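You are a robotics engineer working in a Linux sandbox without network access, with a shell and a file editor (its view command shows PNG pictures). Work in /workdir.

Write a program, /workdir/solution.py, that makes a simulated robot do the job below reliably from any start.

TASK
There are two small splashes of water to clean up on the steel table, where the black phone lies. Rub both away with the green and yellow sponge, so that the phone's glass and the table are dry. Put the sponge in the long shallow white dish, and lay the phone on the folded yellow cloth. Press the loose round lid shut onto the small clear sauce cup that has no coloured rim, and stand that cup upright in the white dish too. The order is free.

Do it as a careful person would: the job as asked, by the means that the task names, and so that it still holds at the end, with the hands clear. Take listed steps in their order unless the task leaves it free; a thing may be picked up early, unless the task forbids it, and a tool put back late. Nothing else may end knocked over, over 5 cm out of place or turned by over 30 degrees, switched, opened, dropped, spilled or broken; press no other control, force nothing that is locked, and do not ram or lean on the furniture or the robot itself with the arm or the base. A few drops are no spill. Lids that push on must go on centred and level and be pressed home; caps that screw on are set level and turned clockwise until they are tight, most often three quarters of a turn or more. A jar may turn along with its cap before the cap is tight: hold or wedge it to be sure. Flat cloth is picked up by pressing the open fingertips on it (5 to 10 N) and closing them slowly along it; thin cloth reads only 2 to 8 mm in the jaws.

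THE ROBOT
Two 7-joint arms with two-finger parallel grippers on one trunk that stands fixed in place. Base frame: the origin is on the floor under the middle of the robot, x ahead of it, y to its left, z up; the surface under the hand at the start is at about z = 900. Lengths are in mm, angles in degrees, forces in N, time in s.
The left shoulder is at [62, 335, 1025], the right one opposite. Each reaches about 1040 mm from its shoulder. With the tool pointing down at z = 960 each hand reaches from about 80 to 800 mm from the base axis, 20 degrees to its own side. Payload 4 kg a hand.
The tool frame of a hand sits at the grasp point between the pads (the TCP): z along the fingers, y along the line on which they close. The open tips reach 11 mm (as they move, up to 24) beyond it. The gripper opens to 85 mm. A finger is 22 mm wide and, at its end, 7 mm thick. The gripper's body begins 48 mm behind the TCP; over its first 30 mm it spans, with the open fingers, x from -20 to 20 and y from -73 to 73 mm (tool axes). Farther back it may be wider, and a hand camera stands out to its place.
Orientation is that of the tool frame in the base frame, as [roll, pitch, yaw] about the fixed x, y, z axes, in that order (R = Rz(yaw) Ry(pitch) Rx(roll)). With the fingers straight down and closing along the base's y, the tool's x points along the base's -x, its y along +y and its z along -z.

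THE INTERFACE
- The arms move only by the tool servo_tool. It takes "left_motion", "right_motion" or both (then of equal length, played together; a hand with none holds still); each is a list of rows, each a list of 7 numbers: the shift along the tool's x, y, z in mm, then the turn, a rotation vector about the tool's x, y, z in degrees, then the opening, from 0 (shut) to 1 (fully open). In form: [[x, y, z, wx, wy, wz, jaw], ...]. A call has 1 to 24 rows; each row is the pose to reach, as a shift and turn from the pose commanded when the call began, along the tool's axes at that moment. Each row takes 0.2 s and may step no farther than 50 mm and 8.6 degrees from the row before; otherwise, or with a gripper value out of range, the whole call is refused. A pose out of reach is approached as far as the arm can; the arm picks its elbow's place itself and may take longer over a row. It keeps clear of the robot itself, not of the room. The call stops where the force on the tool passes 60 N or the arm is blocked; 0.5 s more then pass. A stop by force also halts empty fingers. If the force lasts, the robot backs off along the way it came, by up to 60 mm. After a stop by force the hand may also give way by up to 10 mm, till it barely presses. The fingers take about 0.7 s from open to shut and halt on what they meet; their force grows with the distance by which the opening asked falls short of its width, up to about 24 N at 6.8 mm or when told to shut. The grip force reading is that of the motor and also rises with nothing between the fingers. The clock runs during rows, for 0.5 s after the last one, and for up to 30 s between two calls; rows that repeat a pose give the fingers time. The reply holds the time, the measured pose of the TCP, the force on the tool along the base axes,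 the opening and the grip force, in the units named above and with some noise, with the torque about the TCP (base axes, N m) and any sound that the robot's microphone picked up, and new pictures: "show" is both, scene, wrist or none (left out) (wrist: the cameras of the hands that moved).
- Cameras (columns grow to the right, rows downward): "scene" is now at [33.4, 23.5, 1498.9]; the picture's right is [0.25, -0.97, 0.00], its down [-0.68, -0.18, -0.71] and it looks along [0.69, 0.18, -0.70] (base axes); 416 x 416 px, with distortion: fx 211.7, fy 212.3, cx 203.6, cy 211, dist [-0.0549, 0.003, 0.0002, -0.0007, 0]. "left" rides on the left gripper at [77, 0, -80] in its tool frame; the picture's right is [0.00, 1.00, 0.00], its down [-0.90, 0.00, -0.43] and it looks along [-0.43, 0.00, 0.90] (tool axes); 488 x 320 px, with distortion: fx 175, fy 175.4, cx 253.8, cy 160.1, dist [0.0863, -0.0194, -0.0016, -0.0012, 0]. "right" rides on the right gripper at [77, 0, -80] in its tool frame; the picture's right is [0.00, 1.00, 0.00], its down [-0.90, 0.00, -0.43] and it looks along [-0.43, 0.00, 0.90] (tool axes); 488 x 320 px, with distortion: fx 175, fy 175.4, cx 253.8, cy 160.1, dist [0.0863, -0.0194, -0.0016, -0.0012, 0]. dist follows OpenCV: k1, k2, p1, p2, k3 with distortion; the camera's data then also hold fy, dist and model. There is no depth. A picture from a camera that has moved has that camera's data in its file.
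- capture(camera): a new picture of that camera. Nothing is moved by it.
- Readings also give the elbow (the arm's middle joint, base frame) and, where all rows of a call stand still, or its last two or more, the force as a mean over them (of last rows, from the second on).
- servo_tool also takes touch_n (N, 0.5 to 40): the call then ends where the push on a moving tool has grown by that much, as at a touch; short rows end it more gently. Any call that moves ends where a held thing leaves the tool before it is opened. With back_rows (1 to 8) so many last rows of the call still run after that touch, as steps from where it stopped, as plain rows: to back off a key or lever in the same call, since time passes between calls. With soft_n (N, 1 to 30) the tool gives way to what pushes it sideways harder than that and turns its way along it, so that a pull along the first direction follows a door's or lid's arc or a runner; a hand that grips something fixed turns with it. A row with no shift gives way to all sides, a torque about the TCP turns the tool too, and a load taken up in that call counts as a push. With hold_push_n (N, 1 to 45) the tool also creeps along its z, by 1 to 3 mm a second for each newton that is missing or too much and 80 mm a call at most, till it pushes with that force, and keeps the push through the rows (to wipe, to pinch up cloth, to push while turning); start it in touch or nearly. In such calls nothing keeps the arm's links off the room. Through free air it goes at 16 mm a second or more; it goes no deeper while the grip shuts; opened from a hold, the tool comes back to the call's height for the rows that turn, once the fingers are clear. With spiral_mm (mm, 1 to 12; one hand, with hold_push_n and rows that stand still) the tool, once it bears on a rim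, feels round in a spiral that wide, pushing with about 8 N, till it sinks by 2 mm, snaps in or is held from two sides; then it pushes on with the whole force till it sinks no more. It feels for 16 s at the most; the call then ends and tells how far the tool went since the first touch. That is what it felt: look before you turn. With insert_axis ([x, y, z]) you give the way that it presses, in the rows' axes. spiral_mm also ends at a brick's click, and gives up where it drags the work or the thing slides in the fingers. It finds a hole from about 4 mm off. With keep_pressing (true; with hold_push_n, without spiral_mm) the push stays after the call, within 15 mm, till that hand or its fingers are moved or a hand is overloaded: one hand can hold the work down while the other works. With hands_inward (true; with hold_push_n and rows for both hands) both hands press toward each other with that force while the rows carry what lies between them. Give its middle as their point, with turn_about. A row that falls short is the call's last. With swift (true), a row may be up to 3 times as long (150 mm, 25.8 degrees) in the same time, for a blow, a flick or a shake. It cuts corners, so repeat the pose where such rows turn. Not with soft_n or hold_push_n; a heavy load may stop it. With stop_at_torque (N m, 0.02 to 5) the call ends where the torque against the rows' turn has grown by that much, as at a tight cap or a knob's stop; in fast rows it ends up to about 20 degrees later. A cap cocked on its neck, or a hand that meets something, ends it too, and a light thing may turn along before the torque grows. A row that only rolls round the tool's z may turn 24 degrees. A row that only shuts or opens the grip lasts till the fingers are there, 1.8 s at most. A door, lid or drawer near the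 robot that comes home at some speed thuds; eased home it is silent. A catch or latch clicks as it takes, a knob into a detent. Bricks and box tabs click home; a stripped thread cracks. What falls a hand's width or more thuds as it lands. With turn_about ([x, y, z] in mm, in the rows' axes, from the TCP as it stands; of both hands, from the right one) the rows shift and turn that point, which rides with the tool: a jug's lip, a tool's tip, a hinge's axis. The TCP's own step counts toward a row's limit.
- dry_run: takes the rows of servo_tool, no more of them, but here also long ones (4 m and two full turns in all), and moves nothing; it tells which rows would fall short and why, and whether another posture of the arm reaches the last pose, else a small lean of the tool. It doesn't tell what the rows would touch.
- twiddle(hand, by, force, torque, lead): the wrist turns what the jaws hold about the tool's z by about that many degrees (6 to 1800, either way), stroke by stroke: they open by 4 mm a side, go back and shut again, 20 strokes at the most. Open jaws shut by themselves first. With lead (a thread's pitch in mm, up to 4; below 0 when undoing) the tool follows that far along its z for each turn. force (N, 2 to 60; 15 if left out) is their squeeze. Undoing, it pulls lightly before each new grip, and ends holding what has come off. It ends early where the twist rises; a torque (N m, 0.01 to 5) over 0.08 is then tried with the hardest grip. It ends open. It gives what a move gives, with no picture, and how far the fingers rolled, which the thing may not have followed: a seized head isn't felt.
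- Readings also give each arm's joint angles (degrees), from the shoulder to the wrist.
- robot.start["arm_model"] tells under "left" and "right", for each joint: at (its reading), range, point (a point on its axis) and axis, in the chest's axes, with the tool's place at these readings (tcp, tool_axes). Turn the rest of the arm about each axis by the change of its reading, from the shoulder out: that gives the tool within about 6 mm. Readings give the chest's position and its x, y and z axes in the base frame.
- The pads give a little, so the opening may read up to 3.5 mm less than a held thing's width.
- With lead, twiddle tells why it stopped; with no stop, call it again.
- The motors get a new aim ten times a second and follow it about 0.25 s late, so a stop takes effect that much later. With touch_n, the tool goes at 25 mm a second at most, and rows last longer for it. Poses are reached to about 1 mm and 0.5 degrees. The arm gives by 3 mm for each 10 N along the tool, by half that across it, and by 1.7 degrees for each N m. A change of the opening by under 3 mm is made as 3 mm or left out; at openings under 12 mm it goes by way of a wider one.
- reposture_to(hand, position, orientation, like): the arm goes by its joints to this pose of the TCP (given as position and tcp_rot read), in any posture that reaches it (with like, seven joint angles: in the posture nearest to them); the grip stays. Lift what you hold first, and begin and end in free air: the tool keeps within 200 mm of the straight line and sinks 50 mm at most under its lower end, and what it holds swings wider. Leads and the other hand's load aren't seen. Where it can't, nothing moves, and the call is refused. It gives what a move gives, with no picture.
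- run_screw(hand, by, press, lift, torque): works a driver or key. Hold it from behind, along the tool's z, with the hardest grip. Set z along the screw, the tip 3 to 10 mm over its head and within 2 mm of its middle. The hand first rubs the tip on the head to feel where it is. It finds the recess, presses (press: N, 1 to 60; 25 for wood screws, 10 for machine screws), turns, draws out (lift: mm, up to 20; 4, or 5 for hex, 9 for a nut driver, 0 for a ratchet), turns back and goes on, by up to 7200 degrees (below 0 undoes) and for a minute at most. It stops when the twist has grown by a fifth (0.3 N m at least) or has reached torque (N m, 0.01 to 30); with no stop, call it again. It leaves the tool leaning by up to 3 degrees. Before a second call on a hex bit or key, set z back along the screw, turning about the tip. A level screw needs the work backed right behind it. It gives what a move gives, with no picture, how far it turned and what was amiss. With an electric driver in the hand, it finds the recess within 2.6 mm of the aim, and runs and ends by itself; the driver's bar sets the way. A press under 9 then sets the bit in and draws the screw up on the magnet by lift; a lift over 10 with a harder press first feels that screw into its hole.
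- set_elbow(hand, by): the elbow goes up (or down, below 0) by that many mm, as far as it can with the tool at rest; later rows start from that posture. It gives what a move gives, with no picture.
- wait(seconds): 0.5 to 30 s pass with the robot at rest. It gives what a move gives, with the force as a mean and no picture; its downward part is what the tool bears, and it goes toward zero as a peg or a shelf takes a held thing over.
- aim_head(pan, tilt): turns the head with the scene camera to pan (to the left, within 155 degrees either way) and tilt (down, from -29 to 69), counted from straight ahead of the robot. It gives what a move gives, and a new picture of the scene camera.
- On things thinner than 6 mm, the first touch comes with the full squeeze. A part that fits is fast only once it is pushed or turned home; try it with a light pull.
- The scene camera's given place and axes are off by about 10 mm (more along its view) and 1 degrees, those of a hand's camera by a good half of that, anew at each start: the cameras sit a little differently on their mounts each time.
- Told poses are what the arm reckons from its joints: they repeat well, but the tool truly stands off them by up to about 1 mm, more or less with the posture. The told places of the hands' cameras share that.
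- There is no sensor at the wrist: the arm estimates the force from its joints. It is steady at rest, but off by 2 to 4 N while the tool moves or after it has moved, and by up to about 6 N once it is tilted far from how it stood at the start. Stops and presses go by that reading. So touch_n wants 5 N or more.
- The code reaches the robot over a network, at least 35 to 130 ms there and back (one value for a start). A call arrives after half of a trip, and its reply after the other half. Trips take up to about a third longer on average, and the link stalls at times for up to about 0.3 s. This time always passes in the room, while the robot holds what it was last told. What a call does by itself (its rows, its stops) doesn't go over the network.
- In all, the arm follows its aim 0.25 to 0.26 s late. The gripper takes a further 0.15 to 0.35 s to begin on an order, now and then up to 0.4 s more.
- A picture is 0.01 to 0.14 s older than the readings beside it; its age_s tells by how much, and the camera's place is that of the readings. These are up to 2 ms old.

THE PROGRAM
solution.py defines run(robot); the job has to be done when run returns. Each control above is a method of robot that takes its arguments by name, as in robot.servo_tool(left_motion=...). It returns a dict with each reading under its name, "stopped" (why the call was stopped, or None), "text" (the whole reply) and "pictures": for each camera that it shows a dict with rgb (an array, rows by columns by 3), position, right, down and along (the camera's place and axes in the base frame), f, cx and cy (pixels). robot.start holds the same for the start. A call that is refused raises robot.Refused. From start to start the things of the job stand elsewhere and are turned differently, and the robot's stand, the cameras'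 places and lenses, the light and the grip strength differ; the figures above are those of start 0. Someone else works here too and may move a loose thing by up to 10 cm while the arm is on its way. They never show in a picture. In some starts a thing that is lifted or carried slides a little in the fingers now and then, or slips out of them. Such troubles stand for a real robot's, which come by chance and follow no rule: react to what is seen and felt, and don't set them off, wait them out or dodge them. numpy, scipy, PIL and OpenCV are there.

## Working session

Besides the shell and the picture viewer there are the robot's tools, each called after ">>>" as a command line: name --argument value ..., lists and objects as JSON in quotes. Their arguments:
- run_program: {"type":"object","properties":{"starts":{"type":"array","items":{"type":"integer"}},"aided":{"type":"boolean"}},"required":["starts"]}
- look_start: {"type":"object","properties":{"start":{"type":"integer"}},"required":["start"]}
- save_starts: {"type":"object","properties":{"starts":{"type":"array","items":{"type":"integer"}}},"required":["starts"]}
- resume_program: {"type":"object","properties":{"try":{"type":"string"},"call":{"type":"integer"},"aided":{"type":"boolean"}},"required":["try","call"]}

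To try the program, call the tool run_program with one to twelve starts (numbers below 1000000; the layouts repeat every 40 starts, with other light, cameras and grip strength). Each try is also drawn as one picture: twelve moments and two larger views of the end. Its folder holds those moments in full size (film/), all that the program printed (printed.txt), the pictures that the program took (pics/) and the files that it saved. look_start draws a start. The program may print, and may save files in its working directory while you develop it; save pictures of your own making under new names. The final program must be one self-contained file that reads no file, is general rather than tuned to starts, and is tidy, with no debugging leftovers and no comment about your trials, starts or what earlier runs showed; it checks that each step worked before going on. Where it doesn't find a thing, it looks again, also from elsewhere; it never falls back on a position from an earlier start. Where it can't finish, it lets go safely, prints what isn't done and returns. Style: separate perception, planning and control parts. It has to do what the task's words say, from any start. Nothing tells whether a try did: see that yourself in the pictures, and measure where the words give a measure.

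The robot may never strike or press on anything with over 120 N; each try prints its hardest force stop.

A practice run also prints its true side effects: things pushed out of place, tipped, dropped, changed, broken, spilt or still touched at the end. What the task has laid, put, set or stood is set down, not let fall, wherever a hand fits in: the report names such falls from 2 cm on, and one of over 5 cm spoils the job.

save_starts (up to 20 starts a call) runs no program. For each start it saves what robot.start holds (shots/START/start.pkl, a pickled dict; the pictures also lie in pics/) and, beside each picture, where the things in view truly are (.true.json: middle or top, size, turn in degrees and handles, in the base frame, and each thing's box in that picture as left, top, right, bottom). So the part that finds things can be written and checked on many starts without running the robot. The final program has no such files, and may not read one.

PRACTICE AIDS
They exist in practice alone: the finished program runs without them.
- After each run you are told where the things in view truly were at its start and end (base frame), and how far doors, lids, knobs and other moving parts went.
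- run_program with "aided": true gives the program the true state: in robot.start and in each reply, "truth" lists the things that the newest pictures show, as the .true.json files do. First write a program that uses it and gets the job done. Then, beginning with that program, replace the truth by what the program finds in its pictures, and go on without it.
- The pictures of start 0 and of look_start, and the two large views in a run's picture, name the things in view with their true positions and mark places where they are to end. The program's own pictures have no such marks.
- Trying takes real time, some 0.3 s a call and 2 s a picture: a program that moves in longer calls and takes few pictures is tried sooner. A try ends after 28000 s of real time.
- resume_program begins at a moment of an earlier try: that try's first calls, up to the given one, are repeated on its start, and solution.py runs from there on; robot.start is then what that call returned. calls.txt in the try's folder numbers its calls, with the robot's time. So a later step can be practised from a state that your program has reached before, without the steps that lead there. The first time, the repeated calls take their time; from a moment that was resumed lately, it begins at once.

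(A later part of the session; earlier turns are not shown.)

```bash
cd /workdir && sed -n 800,1240p solution.py
```

```text
    """The same pose, with its heading counted the way that the wrist can turn."""
    along = arm_direction(hand, pose.xyz)
    return replace(pose, heading=along + wrap(pose.heading - along))


def wrist(hand, pose):
    """The place of the wrist, from the shoulder."""
    return pose.backed(WRIST_TO_TCP).xyz - SHOULDERS[hand]


def wrist_bend(hand, pose):
    """The angle between the forearm and the fingers, with the elbow up."""
    arm = wrist(hand, pose)
    stretch = np.linalg.norm(arm)
    dip = math.acos((FOREARM ** 2 + stretch ** 2 - UPPER_ARM ** 2) / (2 * FOREARM * stretch))
    slope = math.asin(arm[2] / stretch) - dip
    forearm = at_height(math.cos(slope) * direction(bearing(arm)), math.sin(slope))
    return math.degrees(math.acos(min(1.0, forearm @ pose.axes[:, 2])))


def within_reach(hand, pose):
    """The pose, drawn toward the shoulder on its level as far as the arm needs."""
    arm = wrist(hand, pose)
    out, most = np.linalg.norm(arm[:2]), math.sqrt(REACH[1] ** 2 - arm[2] ** 2)
    return pose.shifted(at_height(arm[:2] * min(0.0, most / out - 1), 0.0))


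def hand_points(pose, opening=FULL_OPENING):
    """Points on the lower parts of the hand."""
    tip, half = tip_reach(opening), opening / 2
    finger = [(x, side * y, z) for side in (-1, 1) for x in (-11, 0, 11)
              for y, z in ((half, tip), (half + 7, tip), (half + 10, tip - 18), (half + 20, tip - 38))]
    body = [(x, y, z) for x, z in ((-20, -48), (20, -48), (-40, -90)) for y in range(-72, 73, 24)]
    return pose.xyz + np.array(finger + body) @ pose.axes.T


def wrist_points(pose):
    """Points on the underside of the hand's rear and of the wrist."""
    return pose.xyz + np.array([(*(-55 * direction(angle)), -back) for angle in (-70, 0, 70)
                                for back in range(130, 300, 40)]) @ pose.axes.T


def gap(obstacle, points):
    """The least distance of points from a thing, negative inside it."""
    side = obstacle.distance(points) - obstacle.shape.flare
    if obstacle.shape is DISH:
        side = abs(side + DISH_WALL / 2) - DISH_WALL / 2
    over = points[:, 2] - obstacle.summit
    return np.where((side > 0) & (over > 0), np.hypot(side, over), np.maximum(side, over)).min()


def reach_cost(hand, pose, spare=0.0):
    """How far a pose stretches and twists the arm; NEVER if it is out of reach.

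    A nearly straight wrist counts too, because it may flip over.
    """
    stretch = np.linalg.norm(wrist(hand, pose))
    twist = abs(wrap(pose.heading - arm_direction(hand, pose.xyz)))
    if not REACH[0] < stretch < REACH[1] - spare or twist > MOST_TWIST:
        return NEVER
    return (max(0.0, stretch + spare - 670) / 30 + (twist / 80) ** 2
            + max(0.0, 22 - wrist_bend(hand, pose)) / 10)


def hand_cost(scene, hold, thing, spare=0.0):
    """How awkward it is to have the hand on a thing at this place; NEVER if it can't be."""
    pose = hold.pose(thing)
    cost = reach_cost(hold.hand, pose.shifted(LIFT * UP), spare)
    if cost >= NEVER or scene.table.headroom(wrist_points(pose.backed(HOVER / 2))).min() < 0:
        return NEVER
    points = hand_points(pose, hold.opening)
    obstacles = [other for other in scene.solids(thing.shape) if other.summit > thing.base + 8]
    room = min([gap(other, points) for other in obstacles] + [20.0])
    clutter = scene.table.clutter(points).min()
    return cost + max(0.0, 12 - room) / 3 + max(0.0, 20 - clutter) / 10 if room > 1 else NEVER


@dataclass(frozen=True)
class Goal:
    """Places of which a held thing should reach one, each with its drawback."""
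    places: list
    spare: float = 0.0  # reach to keep in hand there

    def best(self, scene, hold):
        """The cost of the best place for this hold, and the place; None for it if none will do."""
        best = NEVER, None
        for drawback, place in sorted(self.places, key=lambda entry: entry[0]):
            if drawback >= best[0]:
                break
            cost = drawback + hand_cost(scene, hold, place, self.spare)
            if cost < best[0]:
                best = cost, place
        return best


def turned(thing, step=15):
    return [replace(thing, yaw=thing.yaw + turn) for turn in range(0, 360, step)]


def gaps_around(scene, thing):
    """The gap between a thing at this place and each of the others around it, by their shapes."""
    points = at_height(thing.outline(8.0)[0], thing.base + 1)
    return {other.shape: gap(other, points) for other in scene.solids(thing.shape)
            if other.summit > thing.base + 1}


def body_room(scene, thing, but=()):
    """The least gap around a thing at this place."""
    return min([room for shape, room in gaps_around(scene, thing).items() if shape not in but] + [100.0])


def props(scene, thing):
    """The shapes of the things that a thing lies partly on."""
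    return [shape for shape, room in gaps_around(scene, thing).items() if room < -4]


def onto_cup(scene):
    cup = scene[CUP]
    return Goal([(0.0, place) for place in turned(Thing(LID, cup.xy, 0.0, cup.base + LID_SEAT))])


def into_dish(scene, shape):
    """The cup goes to the end away from the water, which leaves the nearer end for the sponge."""
    dish, places = scene[DISH], []
    away = np.sign(direction(dish.yaw) @ (dish.xy - scene[PHONE].xy))
    for along in (-70, -58, -40, -20, 20, 40, 58, 70):
        middle = Thing(shape, dish.xy + along * direction(dish.yaw), dish.yaw, dish.base + DISH_FLOOR)
        for place in turned(middle):
            room = body_room(scene, place)
            drawback = max(0.0, 14 - room) / 3
            if shape is SHUT_CUP:
                drawback += 0.5 * (along * away < 0) + max(0.0, 58 - abs(along)) / 4
            if room > 4:
                places.append((drawback, place))
    return Goal(places)


def onto_cloth(scene):
    cloth = scene[CLOTH]
    shifts = [np.zeros(2)] + [15 * direction(angle) for angle in range(0, 360, 60)]
    return Goal([(np.linalg.norm(shift) / 8, place) for shift in shifts for place in
                 turned(Thing(PHONE, cloth.xy + shift, cloth.yaw, cloth.summit))])


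def onto_water(scene, surface):
    sponge = Thing(SPONGE, surface.xy, 0.0, surface.summit)
    return Goal([(max(0.0, STROKE - body_room(scene, place)) / 20, place) for place in turned(sponge)],
                spare=STROKE - 10)


def onto_table(scene, thing, blocked=()):
    """Free spots, best those near the thing that both hands reach with ease."""
    spots = Grid(WORK_AREA, 30.0).xy.reshape(-1, 2)
    others = [other for other in scene.things.values() if other.shape is not thing.shape] + list(blocked)
    room = np.min([other.distance(spots) - 30 for other in others] + [scene.table.room(spots)], axis=0)
    farthest = np.maximum(*(np.linalg.norm(spots - at[:2], axis=1) for at in SHOULDERS.values()))
    drawbacks = (np.maximum(0, farthest - 650) / 30 + np.linalg.norm(spots - thing.xy, axis=1) / 200
                 + np.maximum(0, thing.shape.radius + 20 - room) / 4)
    return Goal([(drawbacks[index], place) for index in np.argsort(drawbacks)[:15]
                 for place in turned(Thing(thing.shape, spots[index]), 30)])


def plan_pick(scene, thing, goals, bumps=()):
    """The cost of the pick that serves the goals best, and its hold and pose (None if there is none).

    It keeps away from the headings at which the fingers have bumped into something.
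    """
    ways = Goal([(sum(5 * direction(way.yaw - heading)[0] ** 2 for heading in bumps), way)
                 for way in turned(thing, 15 if thing.shape.round else 180)])
    best = NEVER, None
    for hand in SHOULDERS:
        for lean in LEANS:
            hold = central_hold(thing.shape, hand, lean)
            cost, way = ways.best(scene, hold)
            if way is not None:
                cost += ((lean - 24) / 12) ** 2
                for rank, goal in enumerate(goals, 1):
                    cost += min(goal.best(scene, hold)[0], 100 / rank)
                if cost < best[0]:
                    best = cost, (hold, untwisted(hand, hold.pose(way)))
    return best


def plan_hook(scene, thing, heading, depth):
    """The cost of hooking the fingers behind the edge so far ahead of a thing's middle; hand and pose.

    Where that edge lies on another thing, the fingers pass just over that one.
    """
    edge = thing.xy + depth * direction(heading)
    level = max([thing.base] + [scene[shape].summit for shape in props(scene, thing)
                                if scene[shape].distance(edge) < 0])
    way, best = replace(thing, yaw=heading, base=level), (NEVER, None, None)
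    for hand in SHOULDERS:
        for lean in LEANS:
            ahead, down = fingertip(HOOK, lean)
            offset = np.array([ahead - depth - HOOK_GAP, 0.0])
            hook = Hold(thing.shape, hand, lean, offset, down + 2.5, opening=HOOK)
            cost = hand_cost(scene, hook, way) + abs(lean - 20) / 20
            if cost < best[0]:
                best = cost, hand, untwisted(hand, hook.pose(way))
    return best


def plan_pull(scene, thing, goals):
    """For a thing that can't be taken where it lies: a hand, its hooking pose and the pull; or None."""
    best, shape, under = (NEVER, None), thing.shape, props(scene, thing)
    for turn in range(0, 360, 30 if shape.round else 90):
        heading, depth = thing.yaw + turn, shape.half_width if turn % 180 else shape.half_length
        cost, hand, pose = plan_hook(scene, thing, heading, depth)
        if hand is None or any(direction(heading) @ (scene[other].xy - thing.xy) < 0 for other in under):
            continue
        for distance in (60.0, 90.0, 120.0, 160.0):
            pull = -distance * direction(heading)
            *passing, end = [replace(thing, xy=thing.xy + part * pull) for part in (0.3, 0.6, 1.0)]
            room = min(10.0, body_room(scene, end), *(body_room(scene, at, under) for at in passing))
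            if room > -4 and scene.table.room(end.xy) > shape.half_width + 5:
                total = cost + plan_pick(scene, end, goals)[0] + abs(distance - 100) / 50 - room / 5
                if total < best[0]:
                    best = total, (hand, pose, pull)
    return best[1]


def carry_level(scene, thing, place):
    """How high a thing's base has to pass on the straight way to a place."""
    way = np.linspace(thing.xy, place.xy, 30)
    tops = [other.summit for other in scene.solids(thing.shape)
            if other.distance(way).min() < max(thing.shape.radius, 55) + 20]
    return max([TABLE + LIFT] + [top + (16 if thing.shape is SPONGE else 10) for top in tops])


def plan_lookouts(scene, hold, view, target, place):
    """Places for a held thing, over the table and near its goal, that bring a target into view."""
    here = hold.thing(Pose(view.tcp, place.yaw - hold.turn, hold.lean))
    shifts = [far * direction(angle) for far in (60, 90, 130, 170) for angle in range(0, 360, 30)]
    options = []
    for shift, turn in product([np.zeros(2)] + shifts, (0, -40, 40, -80, 80)):
        spot = Thing(place.shape, place.xy + shift, place.yaw + turn)
        pose = hold.pose(replace(spot, base=carry_level(scene, here, spot)))
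        if reach_cost(hold.hand, pose) < NEVER:
            detour = np.linalg.norm(spot.xy - here.xy) + 2 * np.linalg.norm(shift) + 4 * abs(turn)
            risk = (max(0.0, hold.shape.radius + 10 - scene.table.room(spot.xy))
                    + np.clip(8 - body_room(scene, spot), 0, 14))
            share = view.share_seen(target, pose)
            options.append((detour / 1200 + risk / 40 - share + 3 * max(0.0, 0.5 - share), spot))
    chosen = []
    for _, spot in sorted(options, key=lambda entry: entry[0]):
        if all(np.linalg.norm(spot.xy - other.xy) > 55 for other in chosen):
            chosen.append(spot)
    return chosen[:3]


def camera_over(hand, xy, height, heading):
    """The pose that has the hand camera over a spot, or leaning out toward it if that is far."""
    for lean in (CAMERA_LEAN, 32.0, 40.0):
        pose = Pose(at_height(xy, TABLE + height), heading, lean)
        pose = pose.shifted(-pose.axes @ CAMERA_IN_TOOL)
        if np.linalg.norm(wrist(hand, pose)) < REACH[1]:
            break
    return untwisted(hand, within_reach(hand, pose))


def plan_views(scene, thing):
    """A hand and its poses for close looks at a thing, from above and then from either side."""
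    hand = min(SHOULDERS, key=lambda hand: np.linalg.norm(SHOULDERS[hand][:2] - thing.xy))
    along, height = arm_direction(hand, thing.xy), 150 + 0.7 * thing.shape.radius + thing.base - TABLE
    poses = []
    for aside in (0.0, 55.0, -55.0):
        spot = thing.xy - 15 * direction(along) + aside * direction(along + 90)
        pose = camera_over(hand, spot, height + abs(aside) / 2, along - aside / 3)
        too_low = max(0.0, 10 - scene.table.headroom(hand_points(pose)).min())
        poses.append(within_reach(hand, pose.shifted(too_low * UP)))
    return hand, poses


def plan_survey(hand, number):
    """Poses that together show the table, each time from elsewhere.

    Their headings differ, to reveal the camera's mount.
    """
    shift = 35 * (number > 1) * direction(100 * number)
    spots = {"right": ((450, -170, -10), (640, -190, -25), (700, -30, 30), (560, 20, 75), (420, 0, 25)),
             "left": ((430, 380, 10), (600, 330, 30), (690, 120, -25), (540, 60, -75), (400, 170, -20))}
    return [camera_over(hand, shift + (x, y), 330.0, heading) for x, y, heading in spots[hand]]


def parking(hand):
    return Pose(np.array([400.0, 1.55 * SHOULDERS[hand][1], 1200.0]), 0.0, 0.0)


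def plan_travel(hand, start, end):
    """Waypoints for an empty hand: over the clutter, unless the way is short."""
    short = np.linalg.norm((end.xyz - start.xyz)[:2]) < 130 and abs(end.heading - start.heading) < 45
    level = max(start.xyz[2], end.xyz[2], TABLE if short else TABLE + 150)
    raised = [within_reach(hand, pose.shifted((level - pose.xyz[2]) * UP)) for pose in (start, end)]
    return raised + [end]


# ======================================================================================
# Control
# ======================================================================================

EASY_POSTURE = [0.0, 15.0, 0.0, 75.0, 0.0, 90.0, 0.0]  # joint angles with the elbow up


class Arm:
    """One arm with its gripper and camera."""

    def __init__(self, robot, hand):
        self.robot, self.hand = robot, hand
        roll = robot.start[f"{hand}_joint angles"][6] * (1 if hand == "right" else -1)
        self.pose = Pose(np.zeros(3), arm_direction(hand, robot.start[f"{hand}_position"]) + roll, 0.0)
        self.asked = FULL_OPENING
        self.snapped = self.lost_hold = False
        self._read(robot.start)

    def _read(self, reply):
        self.tool = Rotation.from_euler("xyz", reply[f"{self.hand}_tcp_rot"], degrees=True).as_matrix()
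        heading = self.pose.heading + wrap(bearing(self.tool[:, 1]) + 90 - self.pose.heading)
        lean = bearing((-self.tool[2, 2], self.tool[:2, 2] @ direction(heading)))
        self.pose = Pose(np.array(reply[f"{self.hand}_position"], float), heading, lean)
        self.force = np.array(reply[f"{self.hand}_force"], float)
        self.opening = reply[f"{self.hand}_opening"]
        self.joints = reply[f"{self.hand}_joint angles"]
        self.snapped |= "snap" in reply["text"] or "click" in reply["text"]
        self.lost_hold |= "left the tool" in reply["text"]

    @property
    def gripping(self):
        """Whether something keeps the fingers apart."""
        return self.opening > self.asked + 1.0

    @property
    def wound(self):
        """Whether the shoulder or the wrist has turned over, so that it may run into its stop."""
        return abs(self.joints[2]) > 55 or self.joints[5] < 0

    @property
    def sagging(self):
        """Whether the elbow has swung down to one side."""
        return abs(self.joints[1]) > 30 and abs(self.joints[2]) > 35

    def _send(self, steps, **options):
        """Run rows of (shift in the base frame, turn in the tool's); why they stopped, or None."""
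        rows = [[*map(float, shift @ self.tool), *map(float, turn), self.asked / FULL_OPENING]
                for shift, turn in steps]
        reply = self.robot.servo_tool(**{f"{self.hand}_motion": rows}, **options)
        self._read(reply)
        return reply["stopped"]

    def _follow(self, waypoints, step, **options):
        """Go along straight lines through the waypoints; why the arm stopped, or None."""
        poses, last, turn_step = [], self.pose, min(7.0, 2 + step / 6)
        for pose in waypoints:
            turn = abs(pose.heading - last.heading) + abs(pose.lean - last.lean)
            count = math.ceil(max(np.linalg.norm(pose.xyz - last.xyz) / step, turn / turn_step))
            poses += [last.toward(pose, (index + 1) / count) for index in range(count)]
            last = pose
        for first in range(0, len(poses), 22):
            stopped = self._send([(pose.xyz - self.pose.xyz,
                                   Rotation.from_matrix(self.tool.T @ pose.axes).as_rotvec(degrees=True))
                                  for pose in poses[first:first + 22]], **options)
            if stopped:
                return stopped
        return None

    def _change_posture(self, control, **arguments):
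        """Call a control that gives the arm another posture; whether it found a way."""
        try:
            self._read(control(hand=self.hand, **arguments))
        except self.robot.Refused:
            return False
        return True

    def is_at(self, pose):
        return np.linalg.norm(self.pose.xyz - pose.xyz) < 15 and abs(self.tool - pose.axes).max() < 0.1

    def move(self, *waypoints, step=38.0):
        """Go through free air, by at most `step` in each row, and keep the elbow up."""
        stopped = self._follow(waypoints, step)
        if stopped or not self.is_at(waypoints[-1]):
            raise Trouble(f"the {self.hand} arm did not arrive ({stopped or 'out of reach'})")
        if self.sagging:
            self._change_posture(self.robot.set_elbow, by=200.0)

    def unwind(self, pose):
        """Go by the joints to a pose in free air, into an easy posture, if there is a way."""
        angles = Rotation.from_matrix(pose.axes).as_euler("xyz", degrees=True)
        if self._change_posture(self.robot.reposture_to, position=pose.xyz.tolist(),
                                orientation=angles.tolist(), like=EASY_POSTURE):
            self.pose = untwisted(self.hand, self.pose)

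    def feel(self, pose, force, step=2.0):
        """Go slowly toward a pose; whether something was touched on the way."""
        return self._stopped_by_touch(self._follow([pose], step, touch_n=force))

    def touch_down(self, pose, spare):
        """Feel down to a pose and up to `spare` below it; whether something was touched."""
        return (self.feel(pose.shifted(10 * UP), 6.0, step=5.0)
                or self.feel(pose.shifted(-spare * UP), 5.0, step=1.2))

    def nudge(self, shifts):
        """Shift the aim of a hand that is in touch with something."""
        self._stopped_by_touch(self._send([(shift, np.zeros(3)) for shift in shifts]))

    def press(self, force, depth):
        """Push down till the force is reached, the hand has sunk by `depth` or something snaps."""
        lowest = self.pose.xyz[2] - depth
        for _ in range(15):
            if self.snapped or self.force[2] > force or self.pose.xyz[2] < lowest:
                break
            self.nudge([-0.8 * UP, -1.6 * UP, -2.4 * UP])

    def ease_off(self):
        """Take the push off what the hand presses on; the arm is about as stiff as 1 N a mm."""
        self.nudge([part * max(0.0, self.force[2] - 3.0) * UP for part in (0.25, 0.5, 0.75, 1.0)])

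    def _stopped_by_touch(self, stopped):
        if stopped and "as much as was asked" not in stopped:
            raise Trouble(f"the {self.hand} arm {stopped}")
        return bool(stopped)

    def grip(self, opening):
        """Move the fingers, and give them time to come to rest."""
        self.asked, self.lost_hold = opening, False
        self._send([(np.zeros(3), np.zeros(3))] * 7)

    def look(self, mount):
        picture = self.robot.capture(camera=self.hand)["pictures"][self.hand]
        return View(self.hand, picture, self.pose.xyz, self.tool, self.opening, mount)


# ======================================================================================
# The job
# ======================================================================================

STILL = {CUP: 2.0, DISH: 8.0, PHONE: 4.0, CLOTH: 18.0}  # two looks at a thing at rest agree so well
SEATED = 3.5        # a lid this near its place has the cup's rim inside its skirt
WIPES = 3           # a surface is rubbed at most so often
ROUNDS = 30
```

```bash
cd /workdir && sed -n 1240,1701p solution.py
```

```text
class Hands:
    """The skills that the job is made of.  One arm works while the other stands aside."""

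    def __init__(self, robot):
        self.arms = {hand: Arm(robot, hand) for hand in SHOULDERS}
        self.scene = Scene()
        self.arm = self.arms["left"]  # the one at work
        self.hold = self.view = None  # what it holds, and what it saw last
        self.surveys = 0
        self.blocked = []  # places where something unknown was in the way
        self.bumps = {shape: [] for shape in GRIPS}  # headings at which the fingers met something

    def park(self, arm):
        """Raise an empty hand and bring it aside, unwinding the arm on the way if it needs that."""
        raised, *way = plan_travel(arm.hand, arm.pose, parking(arm.hand))
        arm.move(raised)
        if arm.wound:
            arm.unwind(way[-1])
        if not arm.is_at(way[-1]):
            arm.move(*way)

    def travel(self, hand, pose):
        """Bring an empty hand to a pose, after the other has made room."""
        if self.arm.hand != hand:
            self.park(self.arm)
        self.arm = self.arms[hand]
        if self.arm.wound:
            self.park(self.arm)
        self.arm.move(*plan_travel(hand, self.arm.pose, pose))

    def look(self):
        """A view from the working hand, which also shows how a held thing sits in it."""
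        self.view = self.arm.look(self.scene.mounts[self.arm.hand])
        if self.hold is not None:
            hold = see_hold(self.view, self.hold, self.arm.pose)
            if not self.still_holds() or (hold is None and self.hold.shape is SPONGE):
                raise Trouble(f"the {self.hold.shape.name} has slipped out")
            self.hold = hold or self.hold
        return self.view

    def views_from(self, hand, poses):
        views = []
        for pose in poses:
            self.travel(hand, pose)
            views.append(self.look())
        return views

    def survey_views(self):
        self.surveys += 1
        self.blocked.clear()
        return [view for hand in ("left", "right")
                for view in self.views_from(hand, plan_survey(hand, self.surveys))]

    def close_views(self, thing):
        return self.views_from(*plan_views(self.scene, thing))

    def inspect(self, shape):
        """Look closely at a thing, from up to three sides; whether it was found."""
        hand, poses = plan_views(self.scene, self.scene[shape])
        return any(self.scene.update(self.views_from(hand, [pose]), shape) for pose in poses)

    def find_again(self, shape):
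        """A thing's present place, as seen from here or else from over its last one."""
        if not (self.scene.update([self.look()], shape) or self.inspect(shape)):
            raise Trouble(f"the {shape.name} is not where it was")
        return self.scene[shape]

    def stays(self, shape, tolerance):
        """Look from here; whether a thing shows where it was last seen."""
        before = self.scene[shape]
        return self.scene.update([self.look()], shape) and self.scene[shape].apart(before) < tolerance

    def held(self):
        return self.hold.thing(self.arm.pose)

    def pick(self, shape, goals):
        """Take a thing with the hand and the lean that suit its goals, and lift it."""
        hold, pose = self.line_up(shape, goals)
        arm, grip, thing = self.arm, GRIPS[shape], self.scene[shape]
        self.reach_down(pose, shape)
        # From so near the sponge's outline is out of sight; it is checked once it is lifted.
        if shape is not SPONGE and self.scene.update([self.look()], shape):
            if self.scene[shape].apart(thing) > 10:
                raise Trouble(f"the {shape.name} is no longer between the fingers")
        arm.grip(grip.squeeze)
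        if abs(arm.opening - grip.width) > grip.slack:
            raise Trouble(f"the fingers closed to {arm.opening} mm on the {shape.name}")
        self.hold, self.bumps[shape] = hold, []
        del self.scene.things[shape]
        self.lift(carry_level(self.scene, thing, thing))
        self.look()
        return thing

    def line_up(self, shape, goals):
        """Bring a hand over a thing until two looks from there confirm the planned hold."""
        for attempt in range(6):
            thing = self.scene[shape]
            _, plan = plan_pick(self.scene, thing, goals, self.bumps[shape])
            tilted = attempt < 2 and props(self.scene, thing)
            if (plan is None or tilted) and self.pull_free(shape, goals):
                continue
            if plan is None:
                break
            hold, pose = plan
            self.travel(hold.hand, pose.backed(HOVER))
            seen = self.find_again(shape)
            if seen.apart(thing) < 8 and self.arm.hand == hold.hand:
                turn = 0.0 if shape.round else wrap(seen.yaw - pose.heading, 180)
                pose = hold.pose(replace(seen, yaw=pose.heading + turn))
                self.arm.move(pose.backed(HOVER - 25))
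                if self.stays(shape, 4.0):
                    return hold, pose
        raise Trouble(f"no hand gets a hold on the {shape.name}")

    def reach_down(self, pose, shape):
        """Feel the way down beside a thing."""
        if self.arm.feel(pose.backed(8), 8.0, step=5.0) or self.arm.feel(pose, 8.0):
            self.bumps[shape].append(pose.heading)
            raise Trouble(f"the fingers met something on their way to the {shape.name}")

    def pull_free(self, shape, goals):
        """Slide a thing into reach, or off what it lies partly on; whether there was a way to."""
        thing = self.scene[shape]
        plan = plan_pull(self.scene, thing, goals)
        if plan is None:
            return False
        hand, pose, pull = plan
        self.travel(hand, pose.backed(HOVER + 20))
        arm, heading = self.arm, at_height(direction(pose.heading), 0.0)
        if not self.scene.has_moved([self.look()], shape):
            arm.grip(HOOK)
            arm.move(pose.backed(HOVER - 25))
            self.reach_down(pose, shape)
            end = pose.shifted(at_height(pull, 0.0) - HOOK_GAP * heading)
            arm.move(end, step=10.0)
            arm.move(end.shifted(8 * heading), end.shifted(HOVER * UP), step=15.0)
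            arm.grip(FULL_OPENING)
            self.scene.things[shape] = replace(thing, xy=thing.xy + pull)
        self.inspect(shape)
        return True

    def lift(self, level):
        rise = level - self.held().base
        if rise > 3:
            pose = replace(self.arm.pose, lean=self.hold.lean).shifted(rise * UP)
            self.arm.move(within_reach(self.hold.hand, pose), step=10.0)

    def carry(self, place):
        """Bring the held thing over a place, as low as the things on the way allow."""
        level = max(carry_level(self.scene, self.held(), place), place.base + 12)
        self.lift(level)
        over = untwisted(self.hold.hand, self.hold.pose(replace(place, base=level)))
        self.arm.move(over.shifted(max(0.0, self.held().base - level) * UP), over, step=24.0)

    def lookouts(self, target, place):
        """Carry the held thing to spots near a place that bring a target into view, and look."""
        for spot in plan_lookouts(self.scene, self.hold, self.view, target, place):
            self.carry(spot)
            yield self.look()

    def bring(self, target, make_goal):
        """Carry the held thing over the best place that a target offers; None if out of reach."""
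        place, settled = make_goal().best(self.scene, self.hold)[1], False
        for _ in range(8):
            if place is None:
                return None
            before = self.scene[target]
            if settled:
                self.carry(place)
                if not self.scene.has_moved([self.look()], target):
                    self.carry(place)
                    return place
            if not any(self.scene.update([view], target) for view in self.lookouts(before, place)):
                break
            settled = self.scene[target].apart(before) < STILL[target]
            place = make_goal().best(self.scene, self.hold)[1]
        raise Trouble(f"the {target.name} is not where it was")

    def lower(self, place, spare):
        """Lower the held thing on to a place; how far over it the touch came."""
        pose = untwisted(self.hold.hand, self.hold.pose(place))
        if not self.arm.touch_down(pose, spare):
            raise Trouble(f"the {place.shape.name} met nothing to rest on")
        return self.held().base - place.base

    def release(self):
        """Open the hand and draw it back."""
        thing = self.held()
        self.arm.grip(FULL_OPENING)
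        self.hold = None
        self.scene.things[thing.shape] = replace(thing, base=self.scene.level(thing.shape, thing.xy))
        self.arm.move(self.arm.pose.backed(HOVER), step=12.0)

    def set_down(self, place):
        """Lower the held thing till it rests, let go of it and see where it stands."""
        if self.lower(place, 12.0) > 12:
            self.blocked.append(place)
            raise Trouble(f"the {place.shape.name} came to rest too high")
        self.release()
        self.find_again(place.shape)

    def set_aside(self):
        """Put the held thing on a free spot of the table, where either hand can take it."""
        place = onto_table(self.scene, self.held(), self.blocked).best(self.scene, self.hold)[1]
        if place is None:
            raise Trouble(f"there is no free spot for the {self.hold.shape.name}")
        self.carry(place)
        self.set_down(place)

    def deliver(self, target, make_goal):
        """Set the held thing down on its target, or aside for the other hand if that is too far."""
        place = self.bring(target, make_goal)
        if place is None:
            self.set_aside()
        else:
            self.set_down(place)

    def still_holds(self):
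        """Whether the hand has its thing yet; the soft sponge can't be told by the opening."""
        return (self.hold is not None and not self.arm.lost_hold
                and (self.arm.gripping or self.hold.shape is SPONGE))

    def let_go(self):
        """Free the working hand after trouble, without letting anything fall."""
        arm = self.arm
        for _ in range(3):
            if self.still_holds():
                succeeds(self.set_aside, arm.robot)
        if self.still_holds() and arm.force[2] < 3:
            arm.feel(arm.pose.shifted((TABLE - arm.pose.xyz[2]) * UP), 5.0)
        self.hold = None
        if arm.asked < FULL_OPENING:
            arm.grip(FULL_OPENING)
        if arm.pose.xyz[2] < TABLE + HOVER:
            arm.move(arm.pose.backed(HOVER), step=12.0)


class Job(Hands):
    """The steps of the job, each chosen from what the scene shows to be still undone."""

    def __init__(self, robot):
        super().__init__(robot)
        self.wet = [PHONE, SPLASH]
        self.wipes = dict.fromkeys(self.wet, 0)
        self.lid_fast = self.checked = False

    def undone(self):
        """What is still to do, in words, with the step that does it."""
        scene = self.scene
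        steps = [("the lid is not on the cup", self.shut_cup, SHUT_CUP not in scene.things),
                 ("the cup is not in the dish", self.stow_cup, not scene.rests_on(SHUT_CUP, DISH)),
                 ("the water is not wiped up", self.wipe_up, bool(self.wet)),
                 ("the sponge is not in the dish", self.wipe_up, not scene.rests_on(SPONGE, DISH)),
                 ("the phone is not on the cloth", self.stow_phone, not scene.rests_on(PHONE, CLOTH)),
                 ("the result is not checked", self.check, not self.checked)]
        return [(words, step) for words, step, to_do in steps if to_do]

    def begin(self):
        for arm in self.arms.values():
            self.park(arm)
        self.take_stock()

    def take_stock(self):
        """Free the hand, survey the table and check the faint things from close by."""
        self.let_go()
        scene, views = self.scene, self.survey_views()
        if SPLASH in scene.things:
            scene.later_survey(views, self.lid_fast)
        else:
            scene.first_survey(views)
        if SHUT_CUP in scene.things:
            self.confirm(views, SHUT_CUP)
        elif CUP not in props(scene, scene[LID]):
            self.confirm(views, LID)
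            self.confirm(views, CUP)
        if SPLASH not in scene.things:
            self.confirm_splash(views)
        self.checked = False

    def confirm(self, views, shape):
        """Inspect a thing, and try the next likeliest places if it isn't there."""
        refuted = []
        for _ in range(4):
            if self.inspect(shape):
                return
            refuted.append(self.scene[shape])
            self.scene.things[shape] = self.scene.match(views, shape, refuted=refuted)
        del self.scene.things[shape]
        if props(self.scene, refuted[0]):  # a tilted thing does not show its outline well
            self.scene.things[shape] = refuted[0]

    def confirm_splash(self, views):
        """Look closely at the likeliest places of the water on the table, till it is found."""
        scene, refuted = self.scene, []
        for _ in range(4):
            splash = find_splash(views, scene.solids() + refuted, scene.table)
            close = self.close_views(splash)
            seen = find_splash(close, scene.solids(), scene.table, near=splash.xy)
            if seen.margin > 0:
                scene.things[SPLASH] = seen
                scene.table.add([seen])
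                return
            refuted.append(splash)
        raise Trouble("the splash on the table was not found")

    def shut_cup(self):
        self.lid_fast = False
        self.pick(LID, [onto_cup(self.scene)])
        self.fit_lid()

    def fit_lid(self):
        """Set the held lid on the cup, work it over the rim if need be, and press it home."""
        place = self.bring(CUP, lambda: onto_cup(self.scene))
        if place is None:
            self.set_aside()
            return
        arm = self.arm
        arm.snapped = False
        if self.lower(place, 5.0) > 12:
            raise Trouble("the lid met something over the cup")
        circles = [at_height(2.5 * direction(angle), 0.0) for angle in range(0, 721, 45)]
        for force in (6.0, 10.0, 14.0):
            if not arm.snapped and self.held().base > place.base + SEATED:
                arm.press(force, 6.0)
                arm.nudge(circles + [np.zeros(3)])
        seated = self.held().base < place.base + SEATED
        if seated:
            arm.press(20.0, 5.0)
        arm.ease_off()
        if not (seated or arm.snapped):
            raise Trouble("the lid did not sit down level on the cup")
        self.hold = replace(self.hold, shape=SHUT_CUP, rise=self.hold.rise + LID_SEAT)
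        del self.scene.things[CUP]
        self.release()
        if not arm.snapped:
            self.press_lid()
        self.lid_fast = arm.snapped

    def press_lid(self):
        """Press on the middle of the lid with the shut fingertips."""
        arm, cup = self.arm, self.find_again(SHUT_CUP)
        pose = fingertips_on(cup, arm.hand, arm.pose)
        self.travel(arm.hand, pose.shifted(40 * UP))
        arm.grip(0.0)
        if arm.touch_down(pose, 10.0):
            arm.press(25.0, 8.0)
            arm.ease_off()
        arm.move(pose.shifted(50 * UP), step=12.0)
        arm.grip(FULL_OPENING)

    def stow_cup(self):
        """Take the cup by its lid, which also tries whether that is fast, and stand it in the dish."""
        cup = replace(self.pick(SHUT_CUP, [into_dish(self.scene, SHUT_CUP)]), shape=CUP)
        if not self.lid_fast:
            view = next(self.lookouts(cup, self.held()))
            if match_near([view], cup, 30.0, 2.0).margin > 0.1:
                self.scene.things[CUP] = cup
                self.hold = replace(self.hold, shape=LID, rise=self.hold.rise - GRIPS[SHUT_CUP].tips)
                self.set_aside()
                return
            self.lid_fast = True
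        self.deliver(DISH, lambda: into_dish(self.scene, SHUT_CUP))

    def wipe_up(self):
        """Rub what is wet and within this hand's reach, then put the sponge down."""
        scene = self.scene
        splashes = [onto_water(scene, scene[shape]) for shape in self.wet]
        self.pick(SPONGE, splashes + [into_dish(scene, SPONGE)])
        for shape in list(self.wet):
            if self.rub_phone() if shape is PHONE else self.rub_table():
                self.wet.remove(shape)
                self.wipes[shape] += 1
        if self.wet:
            self.set_aside()
        else:
            self.deliver(DISH, lambda: into_dish(scene, SPONGE))

    def rub(self, place, ease, along, across):
        """Press the sponge on a place, ease off by so much, and rub round in an ellipse."""
        self.lower(place, 12.0)
        self.arm.nudge([ease * UP])
        angles = np.arange(1, 25) * 30.0
        sizes = np.minimum(1, np.minimum(angles, angles[::-1] - 30) / 120)
        for _ in range(2):
            self.arm.nudge([at_height(size * direction(angle) @ [along, across], 0.0)
                            for angle, size in zip(angles, sizes)])
        self.lift(carry_level(self.scene, place, place))
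        self.look()

    def rub_table(self):
        """Rub the splash in its middle and then all round; whether it was within reach."""
        for along, across in ((20, 20), (25, STROKE), (STROKE, 12)):
            place = onto_water(self.scene, self.scene[SPLASH]).best(self.scene, self.hold)[1]
            if place is None:
                return False
            self.carry(place)
            self.rub(place, 0.0, along * direction(place.yaw), across * direction(place.yaw + 90))
        return True

    def rub_phone(self):
        """Rub the glass, so lightly that the phone stays put; whether it was within reach."""
        for _ in range(2):
            place = self.bring(PHONE, lambda: onto_water(self.scene, self.scene[PHONE]))
            if place is None:
                return False
            yaw = self.scene[PHONE].yaw
            self.rub(place, 4.0, 32 * direction(yaw), 10 * direction(yaw + 90))
        return True

    def check_dry(self, shape):
        """Look at a rubbed surface from three sides, and note it as wet if water still shows."""
        views = self.close_views(self.scene[shape])
        if shape is PHONE and not self.scene.update(views, PHONE):
            raise Trouble("the phone is not where it was")
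        if wetness(views, self.scene[shape], self.scene.solids()) > 1:
            if self.wipes[shape] < WIPES:
                self.wet.append(shape)
            else:
                print(f"Not done: the {shape.name} still looks wet after rubbing.")

    def stow_phone(self):
        """Lay the phone on the cloth, once it and the table are seen to be dry."""
        for shape in (SPLASH, PHONE):
            self.check_dry(shape)
        if not self.wet:
            self.pick(PHONE, [onto_cloth(self.scene)])
            self.deliver(CLOTH, lambda: onto_cloth(self.scene))

    def check(self):
        """See once more where everything lies."""
        for shape in (CLOTH, PHONE, DISH, SHUT_CUP, SPONGE):
            self.find_again(shape)
        self.checked = True

    def finish(self):
        if self.hold is not None or self.arm.asked < FULL_OPENING:
            self.let_go()
        self.park(self.arm)


def succeeds(step, robot):
    """Try a step.  A fit to pictures that show nothing of use ends in a ValueError."""
    try:
        step()
    except (Trouble, robot.Refused, ValueError) as trouble:
        print(f"Trouble: {trouble}.")
        return False
    return True


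def run(robot):
    """Do the first step that is still undone, and take stock anew after any trouble."""
    job = Job(robot)
    going_well = succeeds(job.begin, robot)
    for _ in range(ROUNDS):
        if going_well and not job.undone():
            break
        going_well = succeeds(job.undone()[0][1] if going_well else job.take_stock, robot)
    succeeds(job.finish, robot)
    for words, _ in job.undone():
        print(f"Not done: {words}.")
```

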